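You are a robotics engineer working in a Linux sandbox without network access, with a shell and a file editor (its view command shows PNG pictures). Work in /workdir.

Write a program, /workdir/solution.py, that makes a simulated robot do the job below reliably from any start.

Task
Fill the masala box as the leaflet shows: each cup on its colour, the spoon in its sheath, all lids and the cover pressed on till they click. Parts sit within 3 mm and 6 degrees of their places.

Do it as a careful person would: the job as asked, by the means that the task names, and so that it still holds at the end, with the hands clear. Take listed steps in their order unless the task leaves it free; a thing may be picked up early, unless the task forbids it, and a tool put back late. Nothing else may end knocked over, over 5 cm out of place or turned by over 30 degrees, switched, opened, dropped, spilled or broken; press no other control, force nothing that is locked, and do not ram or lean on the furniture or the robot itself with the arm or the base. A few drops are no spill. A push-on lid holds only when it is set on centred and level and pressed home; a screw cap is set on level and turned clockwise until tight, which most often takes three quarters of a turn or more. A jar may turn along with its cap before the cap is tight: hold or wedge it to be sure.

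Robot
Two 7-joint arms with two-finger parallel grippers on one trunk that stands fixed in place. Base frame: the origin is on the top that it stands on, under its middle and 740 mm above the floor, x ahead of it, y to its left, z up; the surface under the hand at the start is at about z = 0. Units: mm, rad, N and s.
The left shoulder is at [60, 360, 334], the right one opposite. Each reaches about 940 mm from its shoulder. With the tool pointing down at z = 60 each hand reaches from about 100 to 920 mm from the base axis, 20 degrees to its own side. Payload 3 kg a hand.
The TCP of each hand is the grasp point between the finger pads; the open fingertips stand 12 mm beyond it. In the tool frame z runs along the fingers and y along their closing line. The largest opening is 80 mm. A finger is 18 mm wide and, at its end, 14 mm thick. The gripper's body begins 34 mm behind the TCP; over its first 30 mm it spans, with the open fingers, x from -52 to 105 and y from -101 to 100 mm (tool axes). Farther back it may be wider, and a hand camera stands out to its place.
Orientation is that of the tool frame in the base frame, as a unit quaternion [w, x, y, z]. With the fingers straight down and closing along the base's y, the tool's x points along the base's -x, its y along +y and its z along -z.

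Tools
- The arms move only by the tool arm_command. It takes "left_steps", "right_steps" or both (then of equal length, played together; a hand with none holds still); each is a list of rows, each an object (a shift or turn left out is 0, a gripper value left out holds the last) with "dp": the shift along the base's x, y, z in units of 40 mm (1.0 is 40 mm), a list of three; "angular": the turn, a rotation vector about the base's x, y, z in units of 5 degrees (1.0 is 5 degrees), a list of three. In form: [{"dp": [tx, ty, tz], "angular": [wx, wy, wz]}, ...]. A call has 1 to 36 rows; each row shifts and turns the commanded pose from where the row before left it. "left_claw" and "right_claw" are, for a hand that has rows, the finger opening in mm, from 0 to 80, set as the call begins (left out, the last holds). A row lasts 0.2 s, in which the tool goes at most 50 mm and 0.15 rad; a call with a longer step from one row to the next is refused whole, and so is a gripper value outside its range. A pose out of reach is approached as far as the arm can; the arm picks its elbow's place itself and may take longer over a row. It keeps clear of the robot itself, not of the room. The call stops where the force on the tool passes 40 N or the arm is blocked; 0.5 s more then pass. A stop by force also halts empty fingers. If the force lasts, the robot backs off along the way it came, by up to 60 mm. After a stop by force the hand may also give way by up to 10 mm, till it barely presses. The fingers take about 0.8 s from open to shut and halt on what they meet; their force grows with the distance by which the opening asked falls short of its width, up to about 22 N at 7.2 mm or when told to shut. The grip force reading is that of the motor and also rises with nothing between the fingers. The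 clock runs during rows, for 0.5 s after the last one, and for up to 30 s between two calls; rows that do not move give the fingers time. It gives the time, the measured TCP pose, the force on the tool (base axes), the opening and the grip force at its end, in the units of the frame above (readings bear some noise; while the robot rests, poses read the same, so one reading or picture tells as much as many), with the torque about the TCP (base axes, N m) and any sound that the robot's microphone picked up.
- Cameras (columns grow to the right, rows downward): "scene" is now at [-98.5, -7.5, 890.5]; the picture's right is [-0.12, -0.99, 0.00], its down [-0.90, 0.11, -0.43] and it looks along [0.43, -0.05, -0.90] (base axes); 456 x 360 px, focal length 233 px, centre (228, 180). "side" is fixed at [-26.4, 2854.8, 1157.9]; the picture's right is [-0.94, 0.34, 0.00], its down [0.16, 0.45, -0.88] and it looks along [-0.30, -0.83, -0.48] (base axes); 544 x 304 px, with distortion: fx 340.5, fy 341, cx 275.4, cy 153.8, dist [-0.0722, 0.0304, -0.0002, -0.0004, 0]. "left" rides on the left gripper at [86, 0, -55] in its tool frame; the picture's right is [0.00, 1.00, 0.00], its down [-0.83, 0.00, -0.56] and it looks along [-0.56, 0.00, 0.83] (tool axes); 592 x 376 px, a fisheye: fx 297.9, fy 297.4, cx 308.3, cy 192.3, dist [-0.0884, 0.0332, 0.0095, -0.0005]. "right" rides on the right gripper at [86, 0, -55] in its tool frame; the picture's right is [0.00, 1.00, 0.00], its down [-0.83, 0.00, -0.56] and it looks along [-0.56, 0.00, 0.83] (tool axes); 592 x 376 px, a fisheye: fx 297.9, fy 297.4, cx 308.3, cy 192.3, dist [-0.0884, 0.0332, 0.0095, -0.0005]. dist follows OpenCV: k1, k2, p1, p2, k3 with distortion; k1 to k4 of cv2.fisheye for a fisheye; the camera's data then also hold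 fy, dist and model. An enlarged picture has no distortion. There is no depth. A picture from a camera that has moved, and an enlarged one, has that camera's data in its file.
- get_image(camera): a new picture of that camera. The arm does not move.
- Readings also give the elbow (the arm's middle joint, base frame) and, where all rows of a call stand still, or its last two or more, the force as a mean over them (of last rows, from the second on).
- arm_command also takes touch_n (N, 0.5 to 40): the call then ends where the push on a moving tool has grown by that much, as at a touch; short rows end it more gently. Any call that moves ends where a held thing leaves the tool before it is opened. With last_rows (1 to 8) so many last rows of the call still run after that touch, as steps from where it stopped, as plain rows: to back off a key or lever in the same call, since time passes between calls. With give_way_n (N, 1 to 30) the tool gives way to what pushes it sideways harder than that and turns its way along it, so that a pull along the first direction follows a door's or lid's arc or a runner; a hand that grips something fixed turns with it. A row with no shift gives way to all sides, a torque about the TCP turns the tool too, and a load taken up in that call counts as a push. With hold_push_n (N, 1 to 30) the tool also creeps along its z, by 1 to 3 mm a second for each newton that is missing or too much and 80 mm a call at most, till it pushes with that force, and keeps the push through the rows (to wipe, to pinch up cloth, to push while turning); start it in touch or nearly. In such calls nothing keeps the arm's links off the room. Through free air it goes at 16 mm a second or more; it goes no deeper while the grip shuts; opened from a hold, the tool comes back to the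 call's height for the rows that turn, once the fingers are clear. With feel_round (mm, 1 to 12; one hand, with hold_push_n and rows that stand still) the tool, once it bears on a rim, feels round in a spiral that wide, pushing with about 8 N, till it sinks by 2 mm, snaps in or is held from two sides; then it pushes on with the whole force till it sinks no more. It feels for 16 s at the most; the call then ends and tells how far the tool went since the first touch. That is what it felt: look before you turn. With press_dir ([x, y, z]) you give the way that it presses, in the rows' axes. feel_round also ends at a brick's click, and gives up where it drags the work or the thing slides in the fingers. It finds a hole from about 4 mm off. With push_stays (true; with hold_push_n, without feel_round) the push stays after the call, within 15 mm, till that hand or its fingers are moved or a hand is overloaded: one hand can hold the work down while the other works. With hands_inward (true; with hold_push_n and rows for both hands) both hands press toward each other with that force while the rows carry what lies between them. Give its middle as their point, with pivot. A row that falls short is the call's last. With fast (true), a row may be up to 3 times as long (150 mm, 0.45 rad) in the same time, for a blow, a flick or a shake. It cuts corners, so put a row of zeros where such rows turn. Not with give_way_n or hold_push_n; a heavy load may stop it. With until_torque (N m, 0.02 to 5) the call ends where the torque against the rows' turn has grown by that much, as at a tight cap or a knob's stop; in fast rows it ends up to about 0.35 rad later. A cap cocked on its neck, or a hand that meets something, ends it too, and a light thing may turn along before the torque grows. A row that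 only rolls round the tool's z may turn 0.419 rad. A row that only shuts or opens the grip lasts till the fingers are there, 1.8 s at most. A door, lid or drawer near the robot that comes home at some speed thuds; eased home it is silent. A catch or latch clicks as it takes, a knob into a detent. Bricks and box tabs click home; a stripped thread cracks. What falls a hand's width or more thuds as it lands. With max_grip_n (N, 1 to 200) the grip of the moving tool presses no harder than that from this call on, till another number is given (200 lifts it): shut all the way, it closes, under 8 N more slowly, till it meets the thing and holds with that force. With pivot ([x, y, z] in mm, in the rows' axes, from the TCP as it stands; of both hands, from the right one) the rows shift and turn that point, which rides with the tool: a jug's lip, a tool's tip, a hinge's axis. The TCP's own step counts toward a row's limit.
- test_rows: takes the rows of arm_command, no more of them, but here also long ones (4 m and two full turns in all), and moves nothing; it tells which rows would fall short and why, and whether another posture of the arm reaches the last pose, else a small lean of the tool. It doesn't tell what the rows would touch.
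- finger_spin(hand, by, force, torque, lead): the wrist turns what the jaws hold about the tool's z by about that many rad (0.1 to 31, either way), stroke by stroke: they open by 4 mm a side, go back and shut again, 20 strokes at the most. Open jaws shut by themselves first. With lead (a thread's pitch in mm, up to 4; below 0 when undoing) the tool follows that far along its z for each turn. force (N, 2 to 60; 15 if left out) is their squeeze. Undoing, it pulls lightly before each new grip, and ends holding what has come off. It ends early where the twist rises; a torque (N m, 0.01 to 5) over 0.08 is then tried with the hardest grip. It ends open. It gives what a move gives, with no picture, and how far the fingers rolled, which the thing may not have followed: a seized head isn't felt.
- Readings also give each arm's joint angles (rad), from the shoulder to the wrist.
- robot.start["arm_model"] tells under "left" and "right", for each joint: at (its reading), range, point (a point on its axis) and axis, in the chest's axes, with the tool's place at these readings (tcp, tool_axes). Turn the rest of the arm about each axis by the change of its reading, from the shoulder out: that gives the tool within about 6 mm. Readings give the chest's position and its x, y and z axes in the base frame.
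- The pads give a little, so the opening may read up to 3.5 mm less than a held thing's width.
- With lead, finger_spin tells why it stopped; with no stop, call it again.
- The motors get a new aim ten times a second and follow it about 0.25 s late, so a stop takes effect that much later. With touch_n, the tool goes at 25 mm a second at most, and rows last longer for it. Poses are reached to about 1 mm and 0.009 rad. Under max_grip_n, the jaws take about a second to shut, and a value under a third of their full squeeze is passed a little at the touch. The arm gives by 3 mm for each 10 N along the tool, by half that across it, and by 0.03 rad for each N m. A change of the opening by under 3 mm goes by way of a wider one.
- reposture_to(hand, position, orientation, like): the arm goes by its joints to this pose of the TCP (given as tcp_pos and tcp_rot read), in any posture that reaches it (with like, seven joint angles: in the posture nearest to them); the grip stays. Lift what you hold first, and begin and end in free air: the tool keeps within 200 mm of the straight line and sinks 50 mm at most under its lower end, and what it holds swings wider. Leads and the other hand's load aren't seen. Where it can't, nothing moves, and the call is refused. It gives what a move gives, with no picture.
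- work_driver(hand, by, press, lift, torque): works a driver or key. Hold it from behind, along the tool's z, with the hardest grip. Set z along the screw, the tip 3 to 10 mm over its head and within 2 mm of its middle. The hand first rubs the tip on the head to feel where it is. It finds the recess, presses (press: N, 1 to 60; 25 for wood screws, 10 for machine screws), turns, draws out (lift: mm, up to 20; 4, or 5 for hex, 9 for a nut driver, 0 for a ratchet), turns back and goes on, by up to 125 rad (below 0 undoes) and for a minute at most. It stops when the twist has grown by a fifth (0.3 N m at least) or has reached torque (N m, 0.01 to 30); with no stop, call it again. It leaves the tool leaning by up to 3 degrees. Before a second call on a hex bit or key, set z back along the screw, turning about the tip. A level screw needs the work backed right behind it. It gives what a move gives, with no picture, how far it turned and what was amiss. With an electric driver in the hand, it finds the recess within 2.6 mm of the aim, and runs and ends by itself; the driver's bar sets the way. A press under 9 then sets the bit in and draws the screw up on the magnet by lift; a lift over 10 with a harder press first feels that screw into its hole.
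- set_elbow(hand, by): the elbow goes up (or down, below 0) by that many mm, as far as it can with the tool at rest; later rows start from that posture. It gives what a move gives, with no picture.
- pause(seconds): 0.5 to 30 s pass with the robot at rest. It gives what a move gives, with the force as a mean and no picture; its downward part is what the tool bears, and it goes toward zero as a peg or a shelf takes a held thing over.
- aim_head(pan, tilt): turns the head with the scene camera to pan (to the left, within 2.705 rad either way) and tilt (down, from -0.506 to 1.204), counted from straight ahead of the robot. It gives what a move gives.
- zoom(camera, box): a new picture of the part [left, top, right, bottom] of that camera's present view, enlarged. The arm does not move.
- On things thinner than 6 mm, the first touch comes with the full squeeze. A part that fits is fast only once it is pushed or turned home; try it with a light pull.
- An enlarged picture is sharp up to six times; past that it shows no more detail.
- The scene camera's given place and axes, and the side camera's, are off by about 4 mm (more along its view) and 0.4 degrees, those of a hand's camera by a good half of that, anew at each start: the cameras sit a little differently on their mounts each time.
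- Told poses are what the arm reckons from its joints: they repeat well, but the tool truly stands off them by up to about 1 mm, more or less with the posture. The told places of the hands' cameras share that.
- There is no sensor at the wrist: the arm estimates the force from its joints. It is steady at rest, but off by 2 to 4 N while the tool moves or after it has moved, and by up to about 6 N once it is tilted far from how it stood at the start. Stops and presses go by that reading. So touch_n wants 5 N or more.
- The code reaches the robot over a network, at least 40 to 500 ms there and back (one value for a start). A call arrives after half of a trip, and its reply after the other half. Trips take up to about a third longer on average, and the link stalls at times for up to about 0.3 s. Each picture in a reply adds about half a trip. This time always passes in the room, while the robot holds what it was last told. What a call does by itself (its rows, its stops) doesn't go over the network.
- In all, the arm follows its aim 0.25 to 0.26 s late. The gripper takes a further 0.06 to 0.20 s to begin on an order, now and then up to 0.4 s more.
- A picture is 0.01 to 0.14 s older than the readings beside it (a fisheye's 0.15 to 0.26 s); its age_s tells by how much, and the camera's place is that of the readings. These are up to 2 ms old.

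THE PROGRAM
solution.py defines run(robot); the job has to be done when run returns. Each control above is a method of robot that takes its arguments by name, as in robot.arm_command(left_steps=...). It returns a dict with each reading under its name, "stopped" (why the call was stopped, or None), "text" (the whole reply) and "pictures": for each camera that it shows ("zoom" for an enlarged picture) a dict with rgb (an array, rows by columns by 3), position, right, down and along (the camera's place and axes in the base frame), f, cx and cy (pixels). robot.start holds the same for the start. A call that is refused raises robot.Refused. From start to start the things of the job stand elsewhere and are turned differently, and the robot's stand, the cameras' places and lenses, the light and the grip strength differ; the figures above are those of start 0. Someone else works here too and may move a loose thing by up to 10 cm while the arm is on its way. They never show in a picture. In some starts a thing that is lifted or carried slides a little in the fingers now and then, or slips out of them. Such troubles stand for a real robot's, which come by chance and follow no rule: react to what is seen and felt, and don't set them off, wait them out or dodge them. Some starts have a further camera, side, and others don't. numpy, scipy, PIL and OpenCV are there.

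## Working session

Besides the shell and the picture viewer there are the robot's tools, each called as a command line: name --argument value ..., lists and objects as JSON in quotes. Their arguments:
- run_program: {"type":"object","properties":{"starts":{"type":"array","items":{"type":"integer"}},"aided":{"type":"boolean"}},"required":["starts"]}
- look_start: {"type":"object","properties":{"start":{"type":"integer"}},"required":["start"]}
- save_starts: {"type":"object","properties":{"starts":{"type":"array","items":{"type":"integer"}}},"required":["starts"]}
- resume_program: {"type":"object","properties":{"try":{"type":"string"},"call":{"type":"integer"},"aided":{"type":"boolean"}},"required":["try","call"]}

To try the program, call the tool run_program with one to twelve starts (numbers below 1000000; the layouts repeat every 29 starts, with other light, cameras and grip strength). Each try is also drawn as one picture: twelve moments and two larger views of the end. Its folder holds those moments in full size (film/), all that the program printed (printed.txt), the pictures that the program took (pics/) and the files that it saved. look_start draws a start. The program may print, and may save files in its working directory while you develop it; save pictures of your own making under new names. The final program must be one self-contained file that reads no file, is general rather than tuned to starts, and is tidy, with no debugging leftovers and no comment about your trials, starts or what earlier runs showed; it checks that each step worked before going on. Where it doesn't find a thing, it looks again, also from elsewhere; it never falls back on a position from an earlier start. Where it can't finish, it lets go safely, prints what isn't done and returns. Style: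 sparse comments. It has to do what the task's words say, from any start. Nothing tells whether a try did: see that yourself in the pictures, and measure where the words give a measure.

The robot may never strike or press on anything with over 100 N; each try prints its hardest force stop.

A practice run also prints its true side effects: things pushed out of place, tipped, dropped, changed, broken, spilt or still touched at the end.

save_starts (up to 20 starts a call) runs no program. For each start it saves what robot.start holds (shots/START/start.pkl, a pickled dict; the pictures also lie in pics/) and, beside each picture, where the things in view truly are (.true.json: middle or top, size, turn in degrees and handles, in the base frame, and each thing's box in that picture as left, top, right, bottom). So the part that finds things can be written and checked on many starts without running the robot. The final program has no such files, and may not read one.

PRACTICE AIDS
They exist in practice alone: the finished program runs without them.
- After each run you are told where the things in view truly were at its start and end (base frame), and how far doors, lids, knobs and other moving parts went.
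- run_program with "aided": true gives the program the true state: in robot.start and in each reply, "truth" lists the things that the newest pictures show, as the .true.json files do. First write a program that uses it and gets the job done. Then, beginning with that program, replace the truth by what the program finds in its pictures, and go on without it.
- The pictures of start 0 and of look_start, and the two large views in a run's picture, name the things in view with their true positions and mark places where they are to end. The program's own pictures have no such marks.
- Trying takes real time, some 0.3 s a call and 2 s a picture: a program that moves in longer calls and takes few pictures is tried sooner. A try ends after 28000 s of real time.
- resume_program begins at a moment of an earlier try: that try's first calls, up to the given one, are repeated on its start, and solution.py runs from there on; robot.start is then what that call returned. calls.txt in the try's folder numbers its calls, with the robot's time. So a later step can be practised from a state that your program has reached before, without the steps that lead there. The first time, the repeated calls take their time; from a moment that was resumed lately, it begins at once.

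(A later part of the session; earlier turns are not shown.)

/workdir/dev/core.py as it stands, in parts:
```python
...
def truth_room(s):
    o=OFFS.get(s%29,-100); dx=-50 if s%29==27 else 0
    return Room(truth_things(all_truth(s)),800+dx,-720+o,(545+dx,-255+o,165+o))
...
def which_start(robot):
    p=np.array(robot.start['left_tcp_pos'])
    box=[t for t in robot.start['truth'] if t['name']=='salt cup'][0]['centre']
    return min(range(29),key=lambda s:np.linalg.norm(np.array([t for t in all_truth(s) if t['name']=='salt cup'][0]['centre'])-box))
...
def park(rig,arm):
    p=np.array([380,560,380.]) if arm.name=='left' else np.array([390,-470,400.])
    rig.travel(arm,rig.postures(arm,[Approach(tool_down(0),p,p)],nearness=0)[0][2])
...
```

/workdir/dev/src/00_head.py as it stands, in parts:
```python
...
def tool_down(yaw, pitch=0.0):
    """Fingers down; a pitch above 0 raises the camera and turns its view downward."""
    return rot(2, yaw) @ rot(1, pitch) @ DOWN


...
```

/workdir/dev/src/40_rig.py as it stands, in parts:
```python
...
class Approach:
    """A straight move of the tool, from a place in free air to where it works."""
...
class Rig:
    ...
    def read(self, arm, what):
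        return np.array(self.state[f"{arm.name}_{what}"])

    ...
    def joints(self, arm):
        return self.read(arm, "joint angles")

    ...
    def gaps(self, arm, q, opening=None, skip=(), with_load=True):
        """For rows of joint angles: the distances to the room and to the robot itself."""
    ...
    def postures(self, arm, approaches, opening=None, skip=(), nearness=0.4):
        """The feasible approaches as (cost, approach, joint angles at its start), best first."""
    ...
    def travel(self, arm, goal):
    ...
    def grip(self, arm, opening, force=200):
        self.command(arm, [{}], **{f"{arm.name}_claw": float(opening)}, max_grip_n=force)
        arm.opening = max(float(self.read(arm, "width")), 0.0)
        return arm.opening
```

run_program --starts '[14,22,27,11,9]' --aided true

```text
start 14: the program ran to its end; ended at 20 s after 11 calls; force stops 0; side effects: none; picture: runs/007_start14/film.png
truly, at the start (base frame, mm): masala box middle [377.0, -273.0, 33.0], turned -84.0 degrees; salt cup middle [410.0, 44.0, 31.0], turned 80.0 degrees; turmeric cup middle [170.0, -115.0, 19.0], turned 83.0 degrees; pepper cup middle [349.0, -99.0, 28.0], turned 147.0 degrees; chilli cup middle [283.0, 244.0, 19.0], turned -41.0 degrees; cardamom cup middle [489.0, -83.0, 31.0], turned -117.0 degrees; coriander cup middle [483.0, 138.0, 31.0], turned 135.0 degrees; fenugreek cup middle [545.0, 226.0, 19.0], turned 156.0 degrees; spice spoon middle [252.0, -55.0, 41.0], turned -90.0 degrees; cup lid middle [377.0, 151.0, 24.0], turned -71.0 degrees; cup lid middle [413.0, 240.0, 12.0], turned 170.0 degrees; cup lid middle [259.0, 136.0, 24.0], turned -145.0 degrees; cup lid middle [157.0, 179.0, 12.0], turned -60.0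 degrees; cup lid middle [155.0, -454.0, 12.0], turned 92.0 degrees; cup lid middle [191.0, -354.0, 12.0], turned -29.0 degrees; cup lid middle [263.0, -740.0, 12.0], turned 94.0 degrees
truly, at the end (base frame, mm): masala box middle [377.0, -273.0, 33.0], turned -84.0 degrees; salt cup middle [410.0, 44.0, 31.0], turned 80.0 degrees; turmeric cup middle [170.0, -115.0, 19.0], turned 83.0 degrees; pepper cup middle [349.0, -99.0, 28.0], turned 147.0 degrees; chilli cup middle [283.0, 244.0, 19.0], turned -41.0 degrees; cardamom cup middle [489.0, -83.0, 31.0], turned -117.0 degrees; coriander cup middle [483.0, 138.0, 31.0], turned 135.0 degrees; fenugreek cup middle [545.0, 226.0, 19.0], turned 156.0 degrees; spice spoon middle [252.0, -55.0, 41.0], turned -90.0 degrees; cup lid middle [377.0, 151.0, 24.0], turned -71.0 degrees; cup lid middle [413.0, 240.0, 12.0], turned 170.0 degrees; cup lid middle [259.0, 136.0, 24.0], turned -145.0 degrees; cup lid middle [157.0, 179.0, 12.0], turned -60.0 degrees; cup lid middle [155.0, -454.0, 12.0], turned 92.0 degrees; cup lid middle [191.0, -354.0, 12.0], turned -29.0 degrees; cup lid middle [263.0, -740.0, 12.0], turned 94.0 degrees
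14 lid [ 155. -454.    0.] right 3.66 [ 0.19  0.22 -1.16  2.92 -2.63 -0.35 -0.69] [-0.12  0.12 -0.98] [64.91 20.41]
  route 1 0.01
  TROUBLE the right arm refused a posture: it found no way there; nothing moved
14 lid [ 191. -354.    0.] left 2.9 [ 1.14  0.94  0.3   1.32 -0.11  1.   -2.01] [-0.17  0.04 -0.98] [34.6   7.18]
  route 1 0.01
  TROUBLE the left arm refused a posture: it found no way there; nothing moved
14 lid [ 191. -354.    0.] right 4.56 [ 0.75  0.16 -0.96  2.92 -2.7  -0.33 -0.39] [-0.17  0.04 -0.98] [34.6  14.18]
  route 2 1.35
  TROUBLE the right arm refused a posture: it found no way there; nothing moved
20.384772062301636 20.2

start 22: the program ran to its end; ended at 28 s after 13 calls; force stops 0; side effects: none; picture: runs/007_start22/film.png
truly, at the start (base frame, mm): masala box middle [372.0, -245.0, 33.0], turned -90.0 degrees; salt cup middle [447.0, -104.0, 26.0], turned 84.0 degrees; turmeric cup middle [177.0, 199.0, 19.0], turned -16.0 degrees; pepper cup middle [327.0, -73.0, 31.0], turned 170.0 degrees; chilli cup middle [437.0, 96.0, 31.0], turned 103.0 degrees; cardamom cup middle [521.0, 188.0, 31.0], turned 32.0 degrees; coriander cup middle [576.0, 78.0, 19.0], turned -70.0 degrees; fenugreek cup middle [165.0, -269.0, 19.0], turned -134.0 degrees; spice spoon middle [252.0, -55.0, 41.0], turned -90.0 degrees; cup lid middle [329.0, 155.0, 24.0], turned -90.0 degrees; cup lid middle [281.0, 251.0, 12.0], turned -64.0 degrees; cup lid middle [166.0, -86.0, 12.0], turned -167.0 degrees; cup lid middle [257.0, 18.0, 24.0], turned -62.0 degrees; cup lid middle [211.0, -453.0, 23.0], turned 162.0 degrees; cup lid middle [308.0, -390.0, 21.0], turned -94.0 degrees; cup lid middle [185.0, -656.0, 12.0], turned 142.0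 degrees
truly, at the end (base frame, mm): masala box middle [372.0, -245.0, 33.0], turned -90.0 degrees; salt cup middle [447.0, -104.0, 26.0], turned 84.0 degrees; turmeric cup middle [177.0, 199.0, 19.0], turned -16.0 degrees; pepper cup middle [327.0, -73.0, 31.0], turned 170.0 degrees; chilli cup middle [437.0, 96.0, 31.0], turned 103.0 degrees; cardamom cup middle [521.0, 188.0, 31.0], turned 32.0 degrees; coriander cup middle [576.0, 78.0, 19.0], turned -70.0 degrees; fenugreek cup middle [165.0, -269.0, 19.0], turned -134.0 degrees; spice spoon middle [252.0, -55.0, 41.0], turned -90.0 degrees; cup lid middle [329.0, 155.0, 24.0], turned -90.0 degrees; cup lid middle [281.0, 251.0, 12.0], turned -64.0 degrees; cup lid middle [166.0, -86.0, 12.0], turned -167.0 degrees; cup lid middle [257.0, 18.0, 24.0], turned -62.0 degrees; cup lid middle [211.0, -453.0, 23.0], turned 162.0 degrees; cup lid middle [308.0, -390.0, 21.0], turned -94.0 degrees; cup lid middle [185.0, -656.0, 12.0], turned 142.0 degrees
22 cup [ 165.  -269.     0.5] left 2.62 [ 0.9   0.65  0.48  2.01  0.07  0.37 -1.15] [-0.24 -0.24 -0.94] [24.03 26.76]
  route 1 0.01
  at [ 0.89  0.66  0.49  2.01  0.05  0.37 -1.13] [-0.5 -0.1 -0.1] []
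  test {'stopped': None, 'text': 'every row is in reach', 'every row is in reach': '', 'pictures': {}}
  down False [ 0.92  0.78  0.45  1.97  0.01  0.29 -1.14] [-0.4 -0.2  0.4] []
  up False [ 0.88  0.66  0.5   2.01  0.03  0.37 -1.12] [0.2 0.2 0.3] []
22 cup [ 165.  -269.     0.5] right 3.13 [-0.2   0.21  1.11  2.9   2.64 -0.36  0.63] [-0.12 -0.12 -0.98] [37.53 25.73]
  route 2 0.43
  TROUBLE the right arm refused a posture: it found no way there; nothing moved
25.24741792678833 27.9

start 27: the program ran to its end; ended at 26 s after 11 calls; force stops 0; side effects: none; picture: runs/007_start27/film.png
truly, at the start (base frame, mm): masala box middle [326.0, -191.0, 33.0], turned -93.0 degrees; salt cup middle [354.0, 64.0, 31.0], turned -4.0 degrees; turmeric cup middle [113.0, 42.0, 19.0], turned 68.0 degrees; pepper cup middle [269.0, 267.0, 26.0], turned -74.0 degrees; chilli cup middle [522.0, 113.0, 19.0], turned 12.0 degrees; cardamom cup middle [262.0, 5.0, 31.0], turned 53.0 degrees; coriander cup middle [120.0, 152.0, 19.0], turned -102.0 degrees; fenugreek cup middle [131.0, -117.0, 19.0], turned -32.0 degrees; cup lid middle [357.0, 287.0, 12.0], turned -20.0 degrees; cup lid middle [508.0, 253.0, 12.0], turned -6.0 degrees; cup lid middle [180.0, 232.0, 23.0], turned -9.0 degrees; cup lid middle [275.0, 111.0, 24.0], turned -3.0 degrees; cup lid middle [147.0, -254.0, 12.0], turned -49.0 degrees; cup lid middle [383.0, -388.0, 24.0], turned 101.0 degrees; window cover middle [366.0, -589.0, 30.0], turned 165.0 degrees; masala leaflet middle [592.0, -195.0, 133.0], turned -90.0 degrees
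truly, at the end (base frame, mm): masala box middle [326.0, -191.0, 33.0], turned -93.0 degrees; salt cup middle [354.0, 64.0, 31.0], turned -4.0 degrees; turmeric cup middle [113.0, 42.0, 19.0], turned 68.0 degrees; pepper cup middle [269.0, 267.0, 26.0], turned -74.0 degrees; chilli cup middle [522.0, 113.0, 19.0], turned 12.0 degrees; cardamom cup middle [262.0, 5.0, 31.0], turned 53.0 degrees; coriander cup middle [120.0, 152.0, 19.0], turned -102.0 degrees; fenugreek cup middle [131.0, -117.0, 19.0], turned -32.0 degrees; spice spoon middle [202.0, -5.0, 41.0], turned -90.0 degrees; cup lid middle [357.0, 287.0, 12.0], turned -20.0 degrees; cup lid middle [508.0, 253.0, 12.0], turned -6.0 degrees; cup lid middle [180.0, 232.0, 23.0], turned -9.0 degrees; cup lid middle [275.0, 111.0, 24.0], turned -3.0 degrees; cup lid middle [147.0, -254.0, 12.0], turned -49.0 degrees; cup lid middle [157.0, -459.0, 23.0], turned -3.0 degrees; cup lid middle [383.0, -388.0, 24.0], turned 101.0 degrees
27 lid [ 147. -254.    0.] left 3.72 [ 1.    0.59  0.41  2.13  0.1   0.21 -0.87] [-0.17 -0.3  -0.94] [13.86 22.87]
  route 1 0.01
  TROUBLE the left arm refused a posture: it found no way there; nothing moved
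27 lid [ 147. -254.    0.] right 5.13 [ 0.05  0.2   1.05  2.91  2.66 -0.35  0.53] [-0.09 -0.15 -0.98] [31.48 21.8 ]
  route 2 1.21
  TROUBLE the right arm refused a posture: it found no way there; nothing moved
23.526382446289062 25.8

start 11: the program ran to its end; ended at 51 s after 23 calls; force stops 0; side effects: none; picture: runs/007_start11/film.png
truly, at the start (base frame, mm): masala box middle [214.0, -20.0, 33.0], turned -2.0 degrees; salt cup middle [459.0, -37.0, 19.0], turned -52.0 degrees; turmeric cup middle [278.0, 260.0, 31.0], turned -129.0 degrees; pepper cup middle [334.0, 371.0, 31.0], turned -85.0 degrees; chilli cup middle [294.0, 448.0, 19.0], turned 74.0 degrees; cardamom cup middle [487.0, 355.0, 31.0], turned -90.0 degrees; coriander cup middle [459.0, 446.0, 19.0], turned 110.0 degrees; fenugreek cup middle [170.0, 234.0, 19.0], turned 65.0 degrees; spice spoon middle [252.0, 145.0, 41.0], turned -90.0 degrees; cup lid middle [572.0, 361.0, 12.0], turned -92.0 degrees; cup lid middle [579.0, 280.0, 12.0], turned -77.0 degrees; cup lid middle [191.0, 433.0, 12.0], turned -29.0 degrees; cup lid middle [187.0, 147.0, 18.0], turned 23.0 degrees; cup lid middle [277.0, -212.0, 24.0], turned 168.0 degrees; cup lid middle [162.0, -247.0, 12.0], turned 74.0 degrees; window cover middle [436.0, -404.0, 30.0], turned -80.0 degrees
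truly, at the end (base frame, mm): masala box middle [214.0, -20.0, 33.0], turned -2.0 degrees; salt cup middle [459.0, -37.0, 19.0], turned -52.0 degrees; turmeric cup middle [278.0, 260.0, 31.0], turned -129.0 degrees; pepper cup middle [334.0, 371.0, 31.0], turned -85.0 degrees; chilli cup middle [294.0, 448.0, 19.0], turned 74.0 degrees; cardamom cup middle [487.0, 355.0, 31.0], turned -90.0 degrees; coriander cup middle [459.0, 446.0, 19.0], turned 110.0 degrees; fenugreek cup middle [170.0, 234.0, 19.0], turned 65.0 degrees; spice spoon middle [252.0, 145.0, 41.0], turned -90.0 degrees; cup lid middle [572.0, 361.0, 12.0], turned -92.0 degrees; cup lid middle [579.0, 280.0, 12.0], turned -77.0 degrees; cup lid middle [191.0, 433.0, 12.0], turned -29.0 degrees; cup lid middle [187.0, 147.0, 18.0], turned 23.0 degrees; cup lid middle [277.0, -212.0, 24.0], turned 168.0 degrees; cup lid middle [162.0, -247.0, 12.0], turned 74.0 degrees; cup lid middle [197.0, -483.0, 18.0], turned 175.0 degrees
11 lid [191. 433.   0.] left 2.86 [ 0.17  0.2  -0.91  2.87 -2.67 -0.36 -0.42] [-0.12 -0.12 -0.98] [63.1  32.98]
  route 1 0.01
  at [ 0.19  0.2  -0.93  2.88 -2.65 -0.36 -0.44] [-0.3 -0.1 -0.5] []
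  test {'stopped': None, 'text': 'every row is in reach', 'every row is in reach': '', 'pictures': {}}
  down False [-0.44  0.35 -0.45  2.91 -2.23 -0.16 -1.01] [-0.1  0.  -0.7] []
  up False [ 0.24  0.21 -0.99  2.88 -2.62 -0.37 -0.49] [-0.6 -0.1 -0.1] []
11 lid [191. 433.   0.] right 6.2 [ 0.85  1.3   0.79  1.07 -0.08  0.84  1.68] [-0.56  0.32 -0.77] [42.44  2.45]
  route 1 0.01
  TROUBLE the right arm refused a posture: it found no way there; nothing moved
11 lid [ 162. -247.    0.] left 2.13 [ 1.11  0.56  0.28  2.06 -0.07  0.41 -0.7 ] [-0.09 -0.15 -0.98] [37.83 10.08]
  route 1 0.01
  at [ 1.08  0.57  0.3   2.06 -0.1   0.41 -0.68] [-0.8  0.3 -0.2] []
  test {'stopped': None, 'text': 'every row is in reach', 'every row is in reach': '', 'pictures': {}}
  down False [ 1.11  0.7   0.26  2.02 -0.14  0.32 -0.66] [-0.1 -0.4 -0.5] []
  up False [ 1.07  0.57  0.31  2.06 -0.12  0.41 -0.67] [ 0.3  0.1 -0.3] []
11 lid [ 162. -247.    0.] right 2.5 [ 0.1   0.21  0.95  2.86  2.65 -0.37  0.49] [-0.09 -0.15 -0.98] [37.83 36.11]
  route 1 0.01
  at [ 0.07  0.22  0.98  2.87  2.64 -0.37  0.5 ] [-0.5  0.1  0.1] []
  test {'stopped': None, 'text': 'every row is in reach', 'every row is in reach': '', 'pictures': {}}
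  down False [ 0.68  0.35  0.5   2.9   2.22 -0.17  1.04] [ 0.3 -0.2 -0.2] []
  up False [ 0.04  0.22  1.03  2.88  2.6  -0.37  0.55] [-0.5 -0.9  0.1] []
38.70767140388489 50.8

start 9: the program ran to its end; ended at 8 s after 7 calls; force stops 0; side effects: none; picture: runs/007_start9/film.png
truly, at the start (base frame, mm): masala box middle [381.0, -124.0, 33.0], turned -88.0 degrees; salt cup middle [504.0, 69.0, 31.0], turned 85.0 degrees; turmeric cup middle [408.0, 55.0, 31.0], turned -90.0 degrees; pepper cup middle [487.0, 155.0, 31.0], turned -90.0 degrees; chilli cup middle [572.0, 292.0, 19.0], turned 31.0 degrees; cardamom cup middle [436.0, 257.0, 31.0], turned 76.0 degrees; coriander cup middle [573.0, 204.0, 19.0], turned -144.0 degrees; fenugreek cup middle [188.0, 38.0, 19.0], turned -170.0 degrees; cup lid middle [323.0, 50.0, 24.0], turned -3.0 degrees; cup lid middle [345.0, 355.0, 12.0], turned 127.0 degrees; cup lid middle [173.0, 288.0, 12.0], turned 121.0 degrees; cup lid middle [203.0, 139.0, 20.0], turned -109.0 degrees; cup lid middle [223.0, -271.0, 18.0], turned 91.0 degrees; window cover middle [442.0, -549.0, 29.0], turned 87.0 degrees; masala leaflet middle [651.0, -67.0, 133.0], turned -90.0 degrees; spice board middle [372.0, 155.0, 16.0], turned -90.0 degrees
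truly, at the end (base frame, mm): masala box middle [381.0, -124.0, 33.0], turned -88.0 degrees; salt cup middle [504.0, 69.0, 31.0], turned 85.0 degrees; turmeric cup middle [408.0, 55.0, 31.0], turned -90.0 degrees; pepper cup middle [487.0, 155.0, 31.0], turned -90.0 degrees; chilli cup middle [572.0, 292.0, 19.0], turned 31.0 degrees; cardamom cup middle [436.0, 257.0, 31.0], turned 76.0 degrees; coriander cup middle [573.0, 204.0, 19.0], turned -144.0 degrees; fenugreek cup middle [188.0, 38.0, 19.0], turned -170.0 degrees; spice spoon middle [252.0, 45.0, 41.0], turned -90.0 degrees; cup lid middle [323.0, 50.0, 24.0], turned -3.0 degrees; cup lid middle [345.0, 355.0, 12.0], turned 127.0 degrees; cup lid middle [173.0, 288.0, 12.0], turned 121.0 degrees; cup lid middle [203.0, 139.0, 20.0], turned -109.0 degrees; cup lid middle [171.0, -543.0, 12.0], turned 90.0 degrees; cup lid middle [207.0, -461.0, 22.0], turned 85.0 degrees; cup lid middle [223.0, -271.0, 18.0], turned 91.0 degrees
9 lid [173. 288.   0.] left 3.62 [ 1.51  0.21 -1.14  2.92 -2.64 -0.35 -0.65] [-0.15  0.09 -0.98] [84.25 20.72]
  route 1 0.02
  TROUBLE the left arm refused a posture: it found no way there; nothing moved
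9 lid [173. 288.   0.] right 3.44 [ 0.78  0.75  0.59  1.92 -0.18  0.42 -0.99] [-0.24  0.24 -0.94] [58.08 19.  ]
  route 1 0.01
  TROUBLE the right arm refused a posture: it found no way there; nothing moved
8.62027359008789 8.3
```

```bash
cd /workdir; ls runs
```

```text
003_start0
004_start0
005_start0
006_start0
007_start11
007_start14
007_start22
007_start27
007_start9
```

```bash
cd /workdir; cat > solution.py <<'E'
exec(open('/workdir/dev/core.py').read())
def run(robot):
    s=which_start(robot); room=truth_room(s); room.things=room.all('box'); rig=Rig(robot,room); T0=time.time()
    for a in rig.arms: park(rig,a)
    L,R=rig.arms
    def probe(a,p0,axes,goal):
        r=rig.postures(a,[Approach(axes,p0,p0)],32,[],0.1)
        if not r: print('none',p0); return
        try: rig.travel(a,r[0][2])
        except Trouble as e: print('TROUBLE',p0,r[0][2],e); return
        print('AT',a.name,p0,axes[:,2],axes[:,0],rig.joints(a),np.ravel(rig.gaps(a,rig.joints(a))))
        for g in goal:
            g=np.array(g,float); n=int(np.linalg.norm(g-p0)/5)
            rep=robot.test_rows(**{a.name+'_steps':[{'dp':((g-p0)/n/40).tolist()}]*n})
            print('   ->',g,n,rep['text'][:600])
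    for a in rig.arms: rig.grip(a,32)
    for yaw,pitch in [(90,0),(180,0),(180,10),(180,-10)]:
        probe(R,np.array([260,-360,90.]),tool_down(np.radians(yaw),np.radians(pitch)),[[170,-360,90],[160,-360,60],[150,-360,26]])
    park(rig,R)
    for yaw,pitch in [(180,0),(180,10),(180,20),(0,-30)]:
        probe(L,np.array([270,-340,100.]),tool_down(np.radians(yaw),np.radians(pitch)),[[170,-340,100],[160,-340,26]])
    print(time.time()-T0,rig.state['time'])
E
```

```text
(no output)
```

run_program --starts '[7]' --aided true

```text
start 7: the program ran to its end; ended at 22 s after 20 calls; force stops 0; side effects: none; picture: runs/008_start7/film.png
truly, at the start (base frame, mm): masala box middle [339.0, -49.0, 33.0], turned 91.0 degrees; salt cup middle [491.0, 176.0, 31.0], turned -175.0 degrees; turmeric cup middle [500.0, 12.0, 19.0], turned -81.0 degrees; pepper cup middle [555.0, 269.0, 19.0], turned 173.0 degrees; chilli cup middle [408.0, 255.0, 31.0], turned -90.0 degrees; cardamom cup middle [334.0, 291.0, 31.0], turned 14.0 degrees; coriander cup middle [563.0, 349.0, 19.0], turned 23.0 degrees; fenugreek cup middle [166.0, 105.0, 19.0], turned 171.0 degrees; spice spoon middle [252.0, 145.0, 41.0], turned -90.0 degrees; cup lid middle [324.0, 135.0, 24.0], turned 68.0 degrees; cup lid middle [308.0, 440.0, 12.0], turned -27.0 degrees; cup lid middle [205.0, 423.0, 18.0], turned -111.0 degrees; cup lid middle [239.0, 305.0, 24.0], turned -116.0 degrees; cup lid middle [152.0, 26.0, 12.0], turned -90.0 degrees; cup lid middle [157.0, -144.0, 12.0], turned 80.0 degrees; cup lid middle [296.0, -503.0, 20.0], turned -71.0 degrees
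truly, at the end (base frame, mm): masala box middle [339.0, -49.0, 33.0], turned 91.0 degrees; salt cup middle [491.0, 176.0, 31.0], turned -175.0 degrees; turmeric cup middle [500.0, 12.0, 19.0], turned -81.0 degrees; pepper cup middle [555.0, 269.0, 19.0], turned 173.0 degrees; chilli cup middle [408.0, 255.0, 31.0], turned -90.0 degrees; cardamom cup middle [334.0, 291.0, 31.0], turned 14.0 degrees; coriander cup middle [563.0, 349.0, 19.0], turned 23.0 degrees; fenugreek cup middle [166.0, 105.0, 19.0], turned 171.0 degrees; spice spoon middle [252.0, 145.0, 41.0], turned -90.0 degrees; cup lid middle [324.0, 135.0, 24.0], turned 68.0 degrees; cup lid middle [308.0, 440.0, 12.0], turned -27.0 degrees; cup lid middle [205.0, 423.0, 18.0], turned -111.0 degrees; cup lid middle [239.0, 305.0, 24.0], turned -116.0 degrees; cup lid middle [152.0, 26.0, 12.0], turned -90.0 degrees; cup lid middle [157.0, -144.0, 12.0], turned 80.0 degrees; cup lid middle [296.0, -503.0, 20.0], turned -71.0 degrees
-> [ 160. -360.   60.] 20 right hand would fall short: row 7, 8, 9, 10, 11, 12, 13, 14, 15, 16, 17, 18, 19, 20 (row 7: the arm would meet the robot's body; short by 4.0 mm and 0.0 rad; no clear posture reaches the last pose from here)
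   -> [ 150. -360.   26.] 25 right hand would fall short: row 11, 12, 13, 14, 15, 16, 17, 18, 19, 20, 21, 22, 23, 24, 25 (row 11: the arm would meet the robot's body; short by 4.0 mm and 0.0 rad; no clear posture reaches the last pose from here)
AT right [ 260. -360.   90.] [ 0.17 -0.   -0.98] [ 0.98 -0.    0.17] [-0.17 -0.07 -0.03  2.94 -2.77 -0.1  -0.56] [102.07  45.27]
   -> [ 170. -360.   90.] 18 right hand would fall short: row 8, 9, 10, 11, 12, 13, 14, 15, 16, 17, 18 (row 8: joint 4, 5 at its end (1 is at the shoulder); short by 7.0 mm and 0.0 rad; no clear posture reaches the last pose from here)
   -> [ 160. -360.   60.] 20 right hand would fall short: row 8, 9, 10, 11, 12, 13, 14, 15, 16, 17, 18, 19, 20 (row 8: joint 4, 5 at its end (1 is at the shoulder); short by 5.0 mm and 0.0 rad; no clear posture reaches the last pose from here)
   -> [ 150. -360.   26.] 25 right hand would fall short: row 7, 8, 9, 10, 11, 12, 13, 14, 15, 16, 17, 18, 19, 20, 21, 22, 23, 24, 25 (row 7: the arm would meet the robot's body; short by 5.0 mm and 0.0 rad; no clear posture reaches the last pose from here)
AT right [ 260. -360.   90.] [-0.17  0.   -0.98] [ 0.98 -0.   -0.17] [ 0.72  0.27 -0.85  2.71 -2.72 -0.47 -0.52] [93.35 86.22]
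   -> [ 170. -360.   90.] 18 right hand would fall short: row 12, 13, 14, 15, 16, 17, 18 (row 12: the arm would meet the robot's body; short by 5.0 mm and 0.0 rad; no clear posture reaches the last pose from here)
   -> [ 160. -360.   60.] 20 right hand would fall short: row 12, 13, 14, 15, 16, 17, 18, 19, 20 (row 12: the arm would meet the robot's body; short by 5.0 mm and 0.0 rad; no clear posture reaches the last pose from here)
   -> [ 150. -360.   26.] 25 right hand would fall short: row 14, 15, 16, 17, 18, 19, 20, 21, 22, 23, 24, 25 (row 14: the arm would meet the robot's body; short by 5.0 mm and 0.0 rad; no clear posture reaches the last pose from here)
TROUBLE [ 270. -340.  100.] [ 1.01  0.88  0.36  1.39 -0.34  0.93 -1.69] the left arm refused a posture: it found no way there; nothing moved
TROUBLE [ 270. -340.  100.] [ 1.03  0.87  0.37  1.43 -0.58  0.91 -1.51] the left arm refused a posture: it found no way there; nothing moved
none [ 270. -340.  100.]
none [ 270. -340.  100.]
18.30393624305725 21.4
```

```bash
cd /workdir; cut -c1-330 runs/008_start7/printed.txt | sed -E 's/row [0-9, ]+ \(/(/'
```

```text
TROUBLE [ 260. -360.   90.] [ 1.12  0.15 -1.31  2.84 -2.61 -0.3   0.87] the right arm refused a posture: it found no way there; nothing moved
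AT right [ 260. -360.   90.] [ 0.  0. -1.] [ 1. -0.  0.] [ 1.07  0.13 -1.23  2.83 -2.69 -0.29 -0.59] [111.87  41.5 ]
   -> [ 170. -360.   90.] 18 right hand would fall short: (row 4: the arm would meet the robot's body; short by 5.0 mm and 0.0 rad; no clear posture reaches the last pose from here)
   -> [ 160. -360.   60.] 20 right hand would fall short: (row 7: the arm would meet the robot's body; short by 4.0 mm and 0.0 rad; no clear posture reaches the last pose from here)
   -> [ 150. -360.   26.] 25 right hand would fall short: (row 11: the arm would meet the robot's body; short by 4.0 mm and 0.0 rad; no clear posture reaches the last pose from here)
AT right [ 260. -360.   90.] [ 0.17 -0.   -0.98] [ 0.98 -0.    0.17] [-0.17 -0.07 -0.03  2.94 -2.77 -0.1  -0.56] [102.07  45.27]
   -> [ 170. -360.   90.] 18 right hand would fall short: (row 8: joint 4, 5 at its end (1 is at the shoulder); short by 7.0 mm and 0.0 rad; no clear posture reaches the last pose from here)
   -> [ 160. -360.   60.] 20 right hand would fall short: (row 8: joint 4, 5 at its end (1 is at the shoulder); short by 5.0 mm and 0.0 rad; no clear posture reaches the last pose from here)
   -> [ 150. -360.   26.] 25 right hand would fall short: (row 7: the arm would meet the robot's body; short by 5.0 mm and 0.0 rad; no clear posture reaches the last pose from here)
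AT right [ 260. -360.   90.] [-0.17  0.   -0.98] [ 0.98 -0.   -0.17] [ 0.72  0.27 -0.85  2.71 -2.72 -0.47 -0.52] [93.35 86.22]
   -> [ 170. -360.   90.] 18 right hand would fall short: (row 12: the arm would meet the robot's body; short by 5.0 mm and 0.0 rad; no clear posture reaches the last pose from here)
   -> [ 160. -360.   60.] 20 right hand would fall short: (row 12: the arm would meet the robot's body; short by 5.0 mm and 0.0 rad; no clear posture reaches the last pose from here)
   -> [ 150. -360.   26.] 25 right hand would fall short: (row 14: the arm would meet the robot's body; short by 5.0 mm and 0.0 rad; no clear posture reaches the last pose from here)
TROUBLE [ 270. -340.  100.] [ 1.01  0.88  0.36  1.39 -0.34  0.93 -1.69] the left arm refused a posture: it found no way there; nothing moved
TROUBLE [ 270. -340.  100.] [ 1.03  0.87  0.37  1.43 -0.58  0.91 -1.51] the left arm refused a posture: it found no way there; nothing moved
none [ 270. -340.  100.]
none [ 270. -340.  100.]
18.30393624305725 21.4
```

```bash
cd /workdir; cat > solution.py <<'E'
exec(open('/workdir/dev/core.py').read())
import re
def run(robot):
    s=which_start(robot); room=truth_room(s); room.things=room.all('box'); rig=Rig(robot,room); T0=time.time()
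    for a in rig.arms: park(rig,a)
    L,R=rig.arms
    for a in rig.arms: rig.grip(a,32)
    def ask(a,p,axes):
        p0,R0=a.aim
        w=Rotation.from_matrix(axes@R0.T).as_rotvec()
        rep=robot.test_rows(**{a.name+'_steps':[{'dp':((p-p0)/40).tolist(),'angular':(np.degrees(w)/5).tolist()}]})
        return rep['text']
    out=[];seen=set()
    for az in [0,45,-45]:
      for z in [26,80]:
        for yaw,pitch in [(180,0),(180,-10),(180,-20),(90,0),(0,0),(0,20),(0,35)]:
            line=''
            for r in [130,150,170,190,210,230,250]:
                a=np.radians(az);p=np.array([60+r*np.cos(a),-360+r*np.sin(a),z]);axes=tool_down(a+np.radians(yaw),np.radians(pitch))
                t=ask(R,p,axes); out.append(('right',p,axes,t))
                k=re.sub(r'-?[\d.]+','#',t)
                if k not in seen: seen.add(k); print('NEW',t)
                line+='Y' if 'every row' in t else '.' if 'no clear' in t else 'o'
            print(az,z,yaw,pitch,axes[:,2],line,round(time.time()-T0))
    pickle.dump(out,open('probe.pkl','wb'))
E
```

```text
(no output)
```

run_program --starts '[7]' --aided true

```text
start 7: the program ran to its end; ended at 27 s after 298 calls; force stops 0; side effects: none; picture: runs/009_start7/film.png
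truly, at the start (base frame, mm): masala box middle [339.0, -49.0, 33.0], turned 91.0 degrees; salt cup middle [491.0, 176.0, 31.0], turned -175.0 degrees; turmeric cup middle [500.0, 12.0, 19.0], turned -81.0 degrees; pepper cup middle [555.0, 269.0, 19.0], turned 173.0 degrees; chilli cup middle [408.0, 255.0, 31.0], turned -90.0 degrees; cardamom cup middle [334.0, 291.0, 31.0], turned 14.0 degrees; coriander cup middle [563.0, 349.0, 19.0], turned 23.0 degrees; fenugreek cup middle [166.0, 105.0, 19.0], turned 171.0 degrees; spice spoon middle [252.0, 145.0, 41.0], turned -90.0 degrees; cup lid middle [324.0, 135.0, 24.0], turned 68.0 degrees; cup lid middle [308.0, 440.0, 12.0], turned -27.0 degrees; cup lid middle [205.0, 423.0, 18.0], turned -111.0 degrees; cup lid middle [239.0, 305.0, 24.0], turned -116.0 degrees; cup lid middle [152.0, 26.0, 12.0], turned -90.0 degrees; cup lid middle [157.0, -144.0, 12.0], turned 80.0 degrees; cup lid middle [296.0, -503.0, 20.0], turned -71.0 degrees
truly, at the end (base frame, mm): masala box middle [339.0, -49.0, 33.0], turned 91.0 degrees; salt cup middle [491.0, 176.0, 31.0], turned -175.0 degrees; turmeric cup middle [500.0, 12.0, 19.0], turned -81.0 degrees; pepper cup middle [555.0, 269.0, 19.0], turned 173.0 degrees; chilli cup middle [408.0, 255.0, 31.0], turned -90.0 degrees; cardamom cup middle [334.0, 291.0, 31.0], turned 14.0 degrees; coriander cup middle [563.0, 349.0, 19.0], turned 23.0 degrees; fenugreek cup middle [166.0, 105.0, 19.0], turned 171.0 degrees; spice spoon middle [252.0, 145.0, 41.0], turned -90.0 degrees; cup lid middle [324.0, 135.0, 24.0], turned 68.0 degrees; cup lid middle [308.0, 440.0, 12.0], turned -27.0 degrees; cup lid middle [205.0, 423.0, 18.0], turned -111.0 degrees; cup lid middle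 [239.0, 305.0, 24.0], turned -116.0 degrees; cup lid middle [152.0, 26.0, 12.0], turned -90.0 degrees; cup lid middle [157.0, -144.0, 12.0], turned 80.0 degrees; cup lid middle [296.0, -503.0, 20.0], turned -71.0 degrees
26 0 0 [ 0.  0. -1.] ....ooY 29
0 26 0 20 [-0.34  0.   -0.94] ...YYYY 31
0 26 0 35 [-0.57  0.   -0.82] ..YYYYY 34
0 80 180 0 [ 0.  0. -1.] ...oooo 39
0 80 180 -10 [-0.17  0.   -0.98] .oooooY 45
0 80 180 -20 [-0.34  0.   -0.94] .oooYYY 49
NEW right hand would fall short: row 1 (row 1: joint 2, 4 at its end (1 is at the shoulder); short by 186.0 mm and 0.75 rad; no clear posture reaches the last pose from here)
NEW right hand would fall short: row 1 (row 1: joint 4 at its end (1 is at the shoulder); short by 174.0 mm and 0.716 rad; no clear posture reaches the last pose from here)
0 80 90 0 [ 0.  0. -1.] ....ooo 53
0 80 0 0 [ 0.  0. -1.] .....oo 57
0 80 0 20 [-0.34  0.   -0.94] .ooYYYY 59
0 80 0 35 [-0.57  0.   -0.82] .YYYYYY 61
NEW right hand would fall short: row 1 (row 1: joint 4 at its end (1 is at the shoulder); short by 277.0 mm and 1.344 rad; no clear posture reaches the last pose from here; it does with the tool turned by [-0.367, 0.367, 0.0] rad about the base axes)
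NEW right hand would fall short: row 1 (row 1: joint 4 at its end (1 is at the shoulder); short by 264.0 mm and 1.292 rad; another posture of the arm reaches the last pose)
45 26 180 0 [ 0.  0. -1.] ..ooooo 65
45 26 180 -10 [-0.12 -0.12 -0.98] .oooooo 69
45 26 180 -20 [-0.24 -0.24 -0.94] .oooooo 75
45 26 90 0 [ 0.  0. -1.] ....ooo 79
45 26 0 0 [ 0.  0. -1.] .....oo 83
45 26 0 20 [-0.24 -0.24 -0.94] ...oYYY 86
45 26 0 35 [-0.41 -0.41 -0.82] ..YYYYY 88
45 80 180 0 [ 0.  0. -1.] ..ooooo 92
45 80 180 -10 [-0.12 -0.12 -0.98] .oooooo 97
45 80 180 -20 [-0.24 -0.24 -0.94] .oooooo 101
45 80 90 0 [ 0.  0. -1.] ....ooo 105
45 80 0 0 [ 0.  0. -1.] .....oo 108
45 80 0 20 [-0.24 -0.24 -0.94] .ooYYYY 111
45 80 0 35 [-0.41 -0.41 -0.82] oYYYYYY 112
-45 26 180 0 [ 0.  0. -1.] .oooooo 117
NEW right hand would fall short: row 1 (row 1: joint 1, 4, 7 at its end (1 is at the shoulder); short by 11.0 mm and 0.052 rad; another posture of the arm reaches the last pose)
-45 26 180 -10 [-0.12  0.12 -0.98] .oooooo 121
-45 26 180 -20 [-0.24  0.24 -0.94] oooYYYY 125
-45 26 90 0 [ 0.  0. -1.] ....ooY 129
-45 26 0 0 [ 0.  0. -1.] ....ooY 132
-45 26 0 20 [-0.24  0.24 -0.94] ...YYYY 136
-45 26 0 35 [-0.41  0.41 -0.82] .YYYYYY 137
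-45 80 180 0 [ 0.  0. -1.] ...oooo 142
-45 80 180 -10 [-0.12  0.12 -0.98] .oooooY 146
-45 80 180 -20 [-0.24  0.24 -0.94] ooooYYY 149
-45 80 90 0 [ 0.  0. -1.] ....ooo 152
-45 80 0 0 [ 0.  0. -1.] ....ooo 156
-45 80 0 20 [-0.24  0.24 -0.94] .ooYYYY 159
-45 80 0 35 [-0.41  0.41 -0.82] YYYYYYY 160
```

```bash
cd /workdir; cut -c1-400 runs/009_start7/printed.txt
```

```text
NEW right hand would fall short: row 1 (row 1: the arm would meet the robot's body; short by 229.0 mm and 1.641 rad; no clear posture reaches the last pose from here; it does with the tool turned by [0.0, 0.524, 0.0] rad about the base axes)
NEW right hand would fall short: row 1 (row 1: the arm would meet the robot's body; short by 203.0 mm and 1.518 rad; another posture of the arm reaches the last pose)
NEW right hand would fall short: row 1 (row 1: joint 4, 7 at its end (1 is at the shoulder); short by 31.0 mm and 0.262 rad; another posture of the arm reaches the last pose)
0 26 180 0 [ 0.  0. -1.] ..ooooo 12
NEW right hand would fall short: row 1 (row 1: joint 2, 4 at its end (1 is at the shoulder); short by 182.0 mm and 1.309 rad; no clear posture reaches the last pose from here; it does with the tool turned by [0.0, 0.262, 0.0] rad about the base axes)
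NEW every row is in reach
0 26 180 -10 [-0.17  0.   -0.98] .ooooYY 17
0 26 180 -20 [-0.34  0.   -0.94] .ooYYYY 21
NEW right hand would fall short: row 1 (row 1: the arm would meet the robot's body; short by 229.0 mm and 0.82 rad; no clear posture reaches the last pose from here)
0 26 90 0 [ 0.  0. -1.] ....ooY 25
0 26 0 0 [ 0.  0. -1.] ....ooY 29
0 26 0 20 [-0.34  0.   -0.94] ...YYYY 31
0 26 0 35 [-0.57  0.   -0.82] ..YYYYY 34
0 80 180 0 [ 0.  0. -1.] ...oooo 39
0 80 180 -10 [-0.17  0.   -0.98] .oooooY 45
0 80 180 -20 [-0.34  0.   -0.94] .oooYYY 49
NEW right hand would fall short: row 1 (row 1: joint 2, 4 at its end (1 is at the shoulder); short by 186.0 mm and 0.75 rad; no clear posture reaches the last pose from here)
NEW right hand would fall short: row 1 (row 1: joint 4 at its end (1 is at the shoulder); short by 174.0 mm and 0.716 rad; no clear posture reaches the last pose from here)
0 80 90 0 [ 0.  0. -1.] ....ooo 53
0 80 0 0 [ 0.  0. -1.] .....oo 57
0 80 0 20 [-0.34  0.   -0.94] .ooYYYY 59
0 80 0 35 [-0.57  0.   -0.82] .YYYYYY 61
NEW right hand would fall short: row 1 (row 1: joint 4 at its end (1 is at the shoulder); short by 277.0 mm and 1.344 rad; no clear posture reaches the last pose from here; it does with the tool turned by [-0.367, 0.367, 0.0] rad about the base axes)
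NEW right hand would fall short: row 1 (row 1: joint 4 at its end (1 is at the shoulder); short by 264.0 mm and 1.292 rad; another posture of the arm reaches the last pose)
45 26 180 0 [ 0.  0. -1.] ..ooooo 65
45 26 180 -10 [-0.12 -0.12 -0.98] .oooooo 69
45 26 180 -20 [-0.24 -0.24 -0.94] .oooooo 75
45 26 90 0 [ 0.  0. -1.] ....ooo 79
45 26 0 0 [ 0.  0. -1.] .....oo 83
45 26 0 20 [-0.24 -0.24 -0.94] ...oYYY 86
45 26 0 35 [-0.41 -0.41 -0.82] ..YYYYY 88
45 80 180 0 [ 0.  0. -1.] ..ooooo 92
45 80 180 -10 [-0.12 -0.12 -0.98] .oooooo 97
45 80 180 -20 [-0.24 -0.24 -0.94] .oooooo 101
45 80 90 0 [ 0.  0. -1.] ....ooo 105
45 80 0 0 [ 0.  0. -1.] .....oo 108
45 80 0 20 [-0.24 -0.24 -0.94] .ooYYYY 111
45 80 0 35 [-0.41 -0.41 -0.82] oYYYYYY 112
-45 26 180 0 [ 0.  0. -1.] .oooooo 117
NEW right hand would fall short: row 1 (row 1: joint 1, 4, 7 at its end (1 is at the shoulder); short by 11.0 mm and 0.052 rad; another posture of the arm reaches the last pose)
-45 26 180 -10 [-0.12  0.12 -0.98] .oooooo 121
-45 26 180 -20 [-0.24  0.24 -0.94] oooYYYY 125
-45 26 90 0 [ 0.  0. -1.] ....ooY 129
-45 26 0 0 [ 0.  0. -1.] ....ooY 132
-45 26 0 20 [-0.24  0.24 -0.94] ...YYYY 136
-45 26 0 35 [-0.41  0.41 -0.82] .YYYYYY 137
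-45 80 180 0 [ 0.  0. -1.] ...oooo 142
-45 80 180 -10 [-0.12  0.12 -0.98] .oooooY 146
-45 80 180 -20 [-0.24  0.24 -0.94] ooooYYY 149
-45 80 90 0 [ 0.  0. -1.] ....ooo 152
-45 80 0 0 [ 0.  0. -1.] ....ooo 156
-45 80 0 20 [-0.24  0.24 -0.94] .ooYYYY 159
-45 80 0 35 [-0.41  0.41 -0.82] YYYYYYY 160
```

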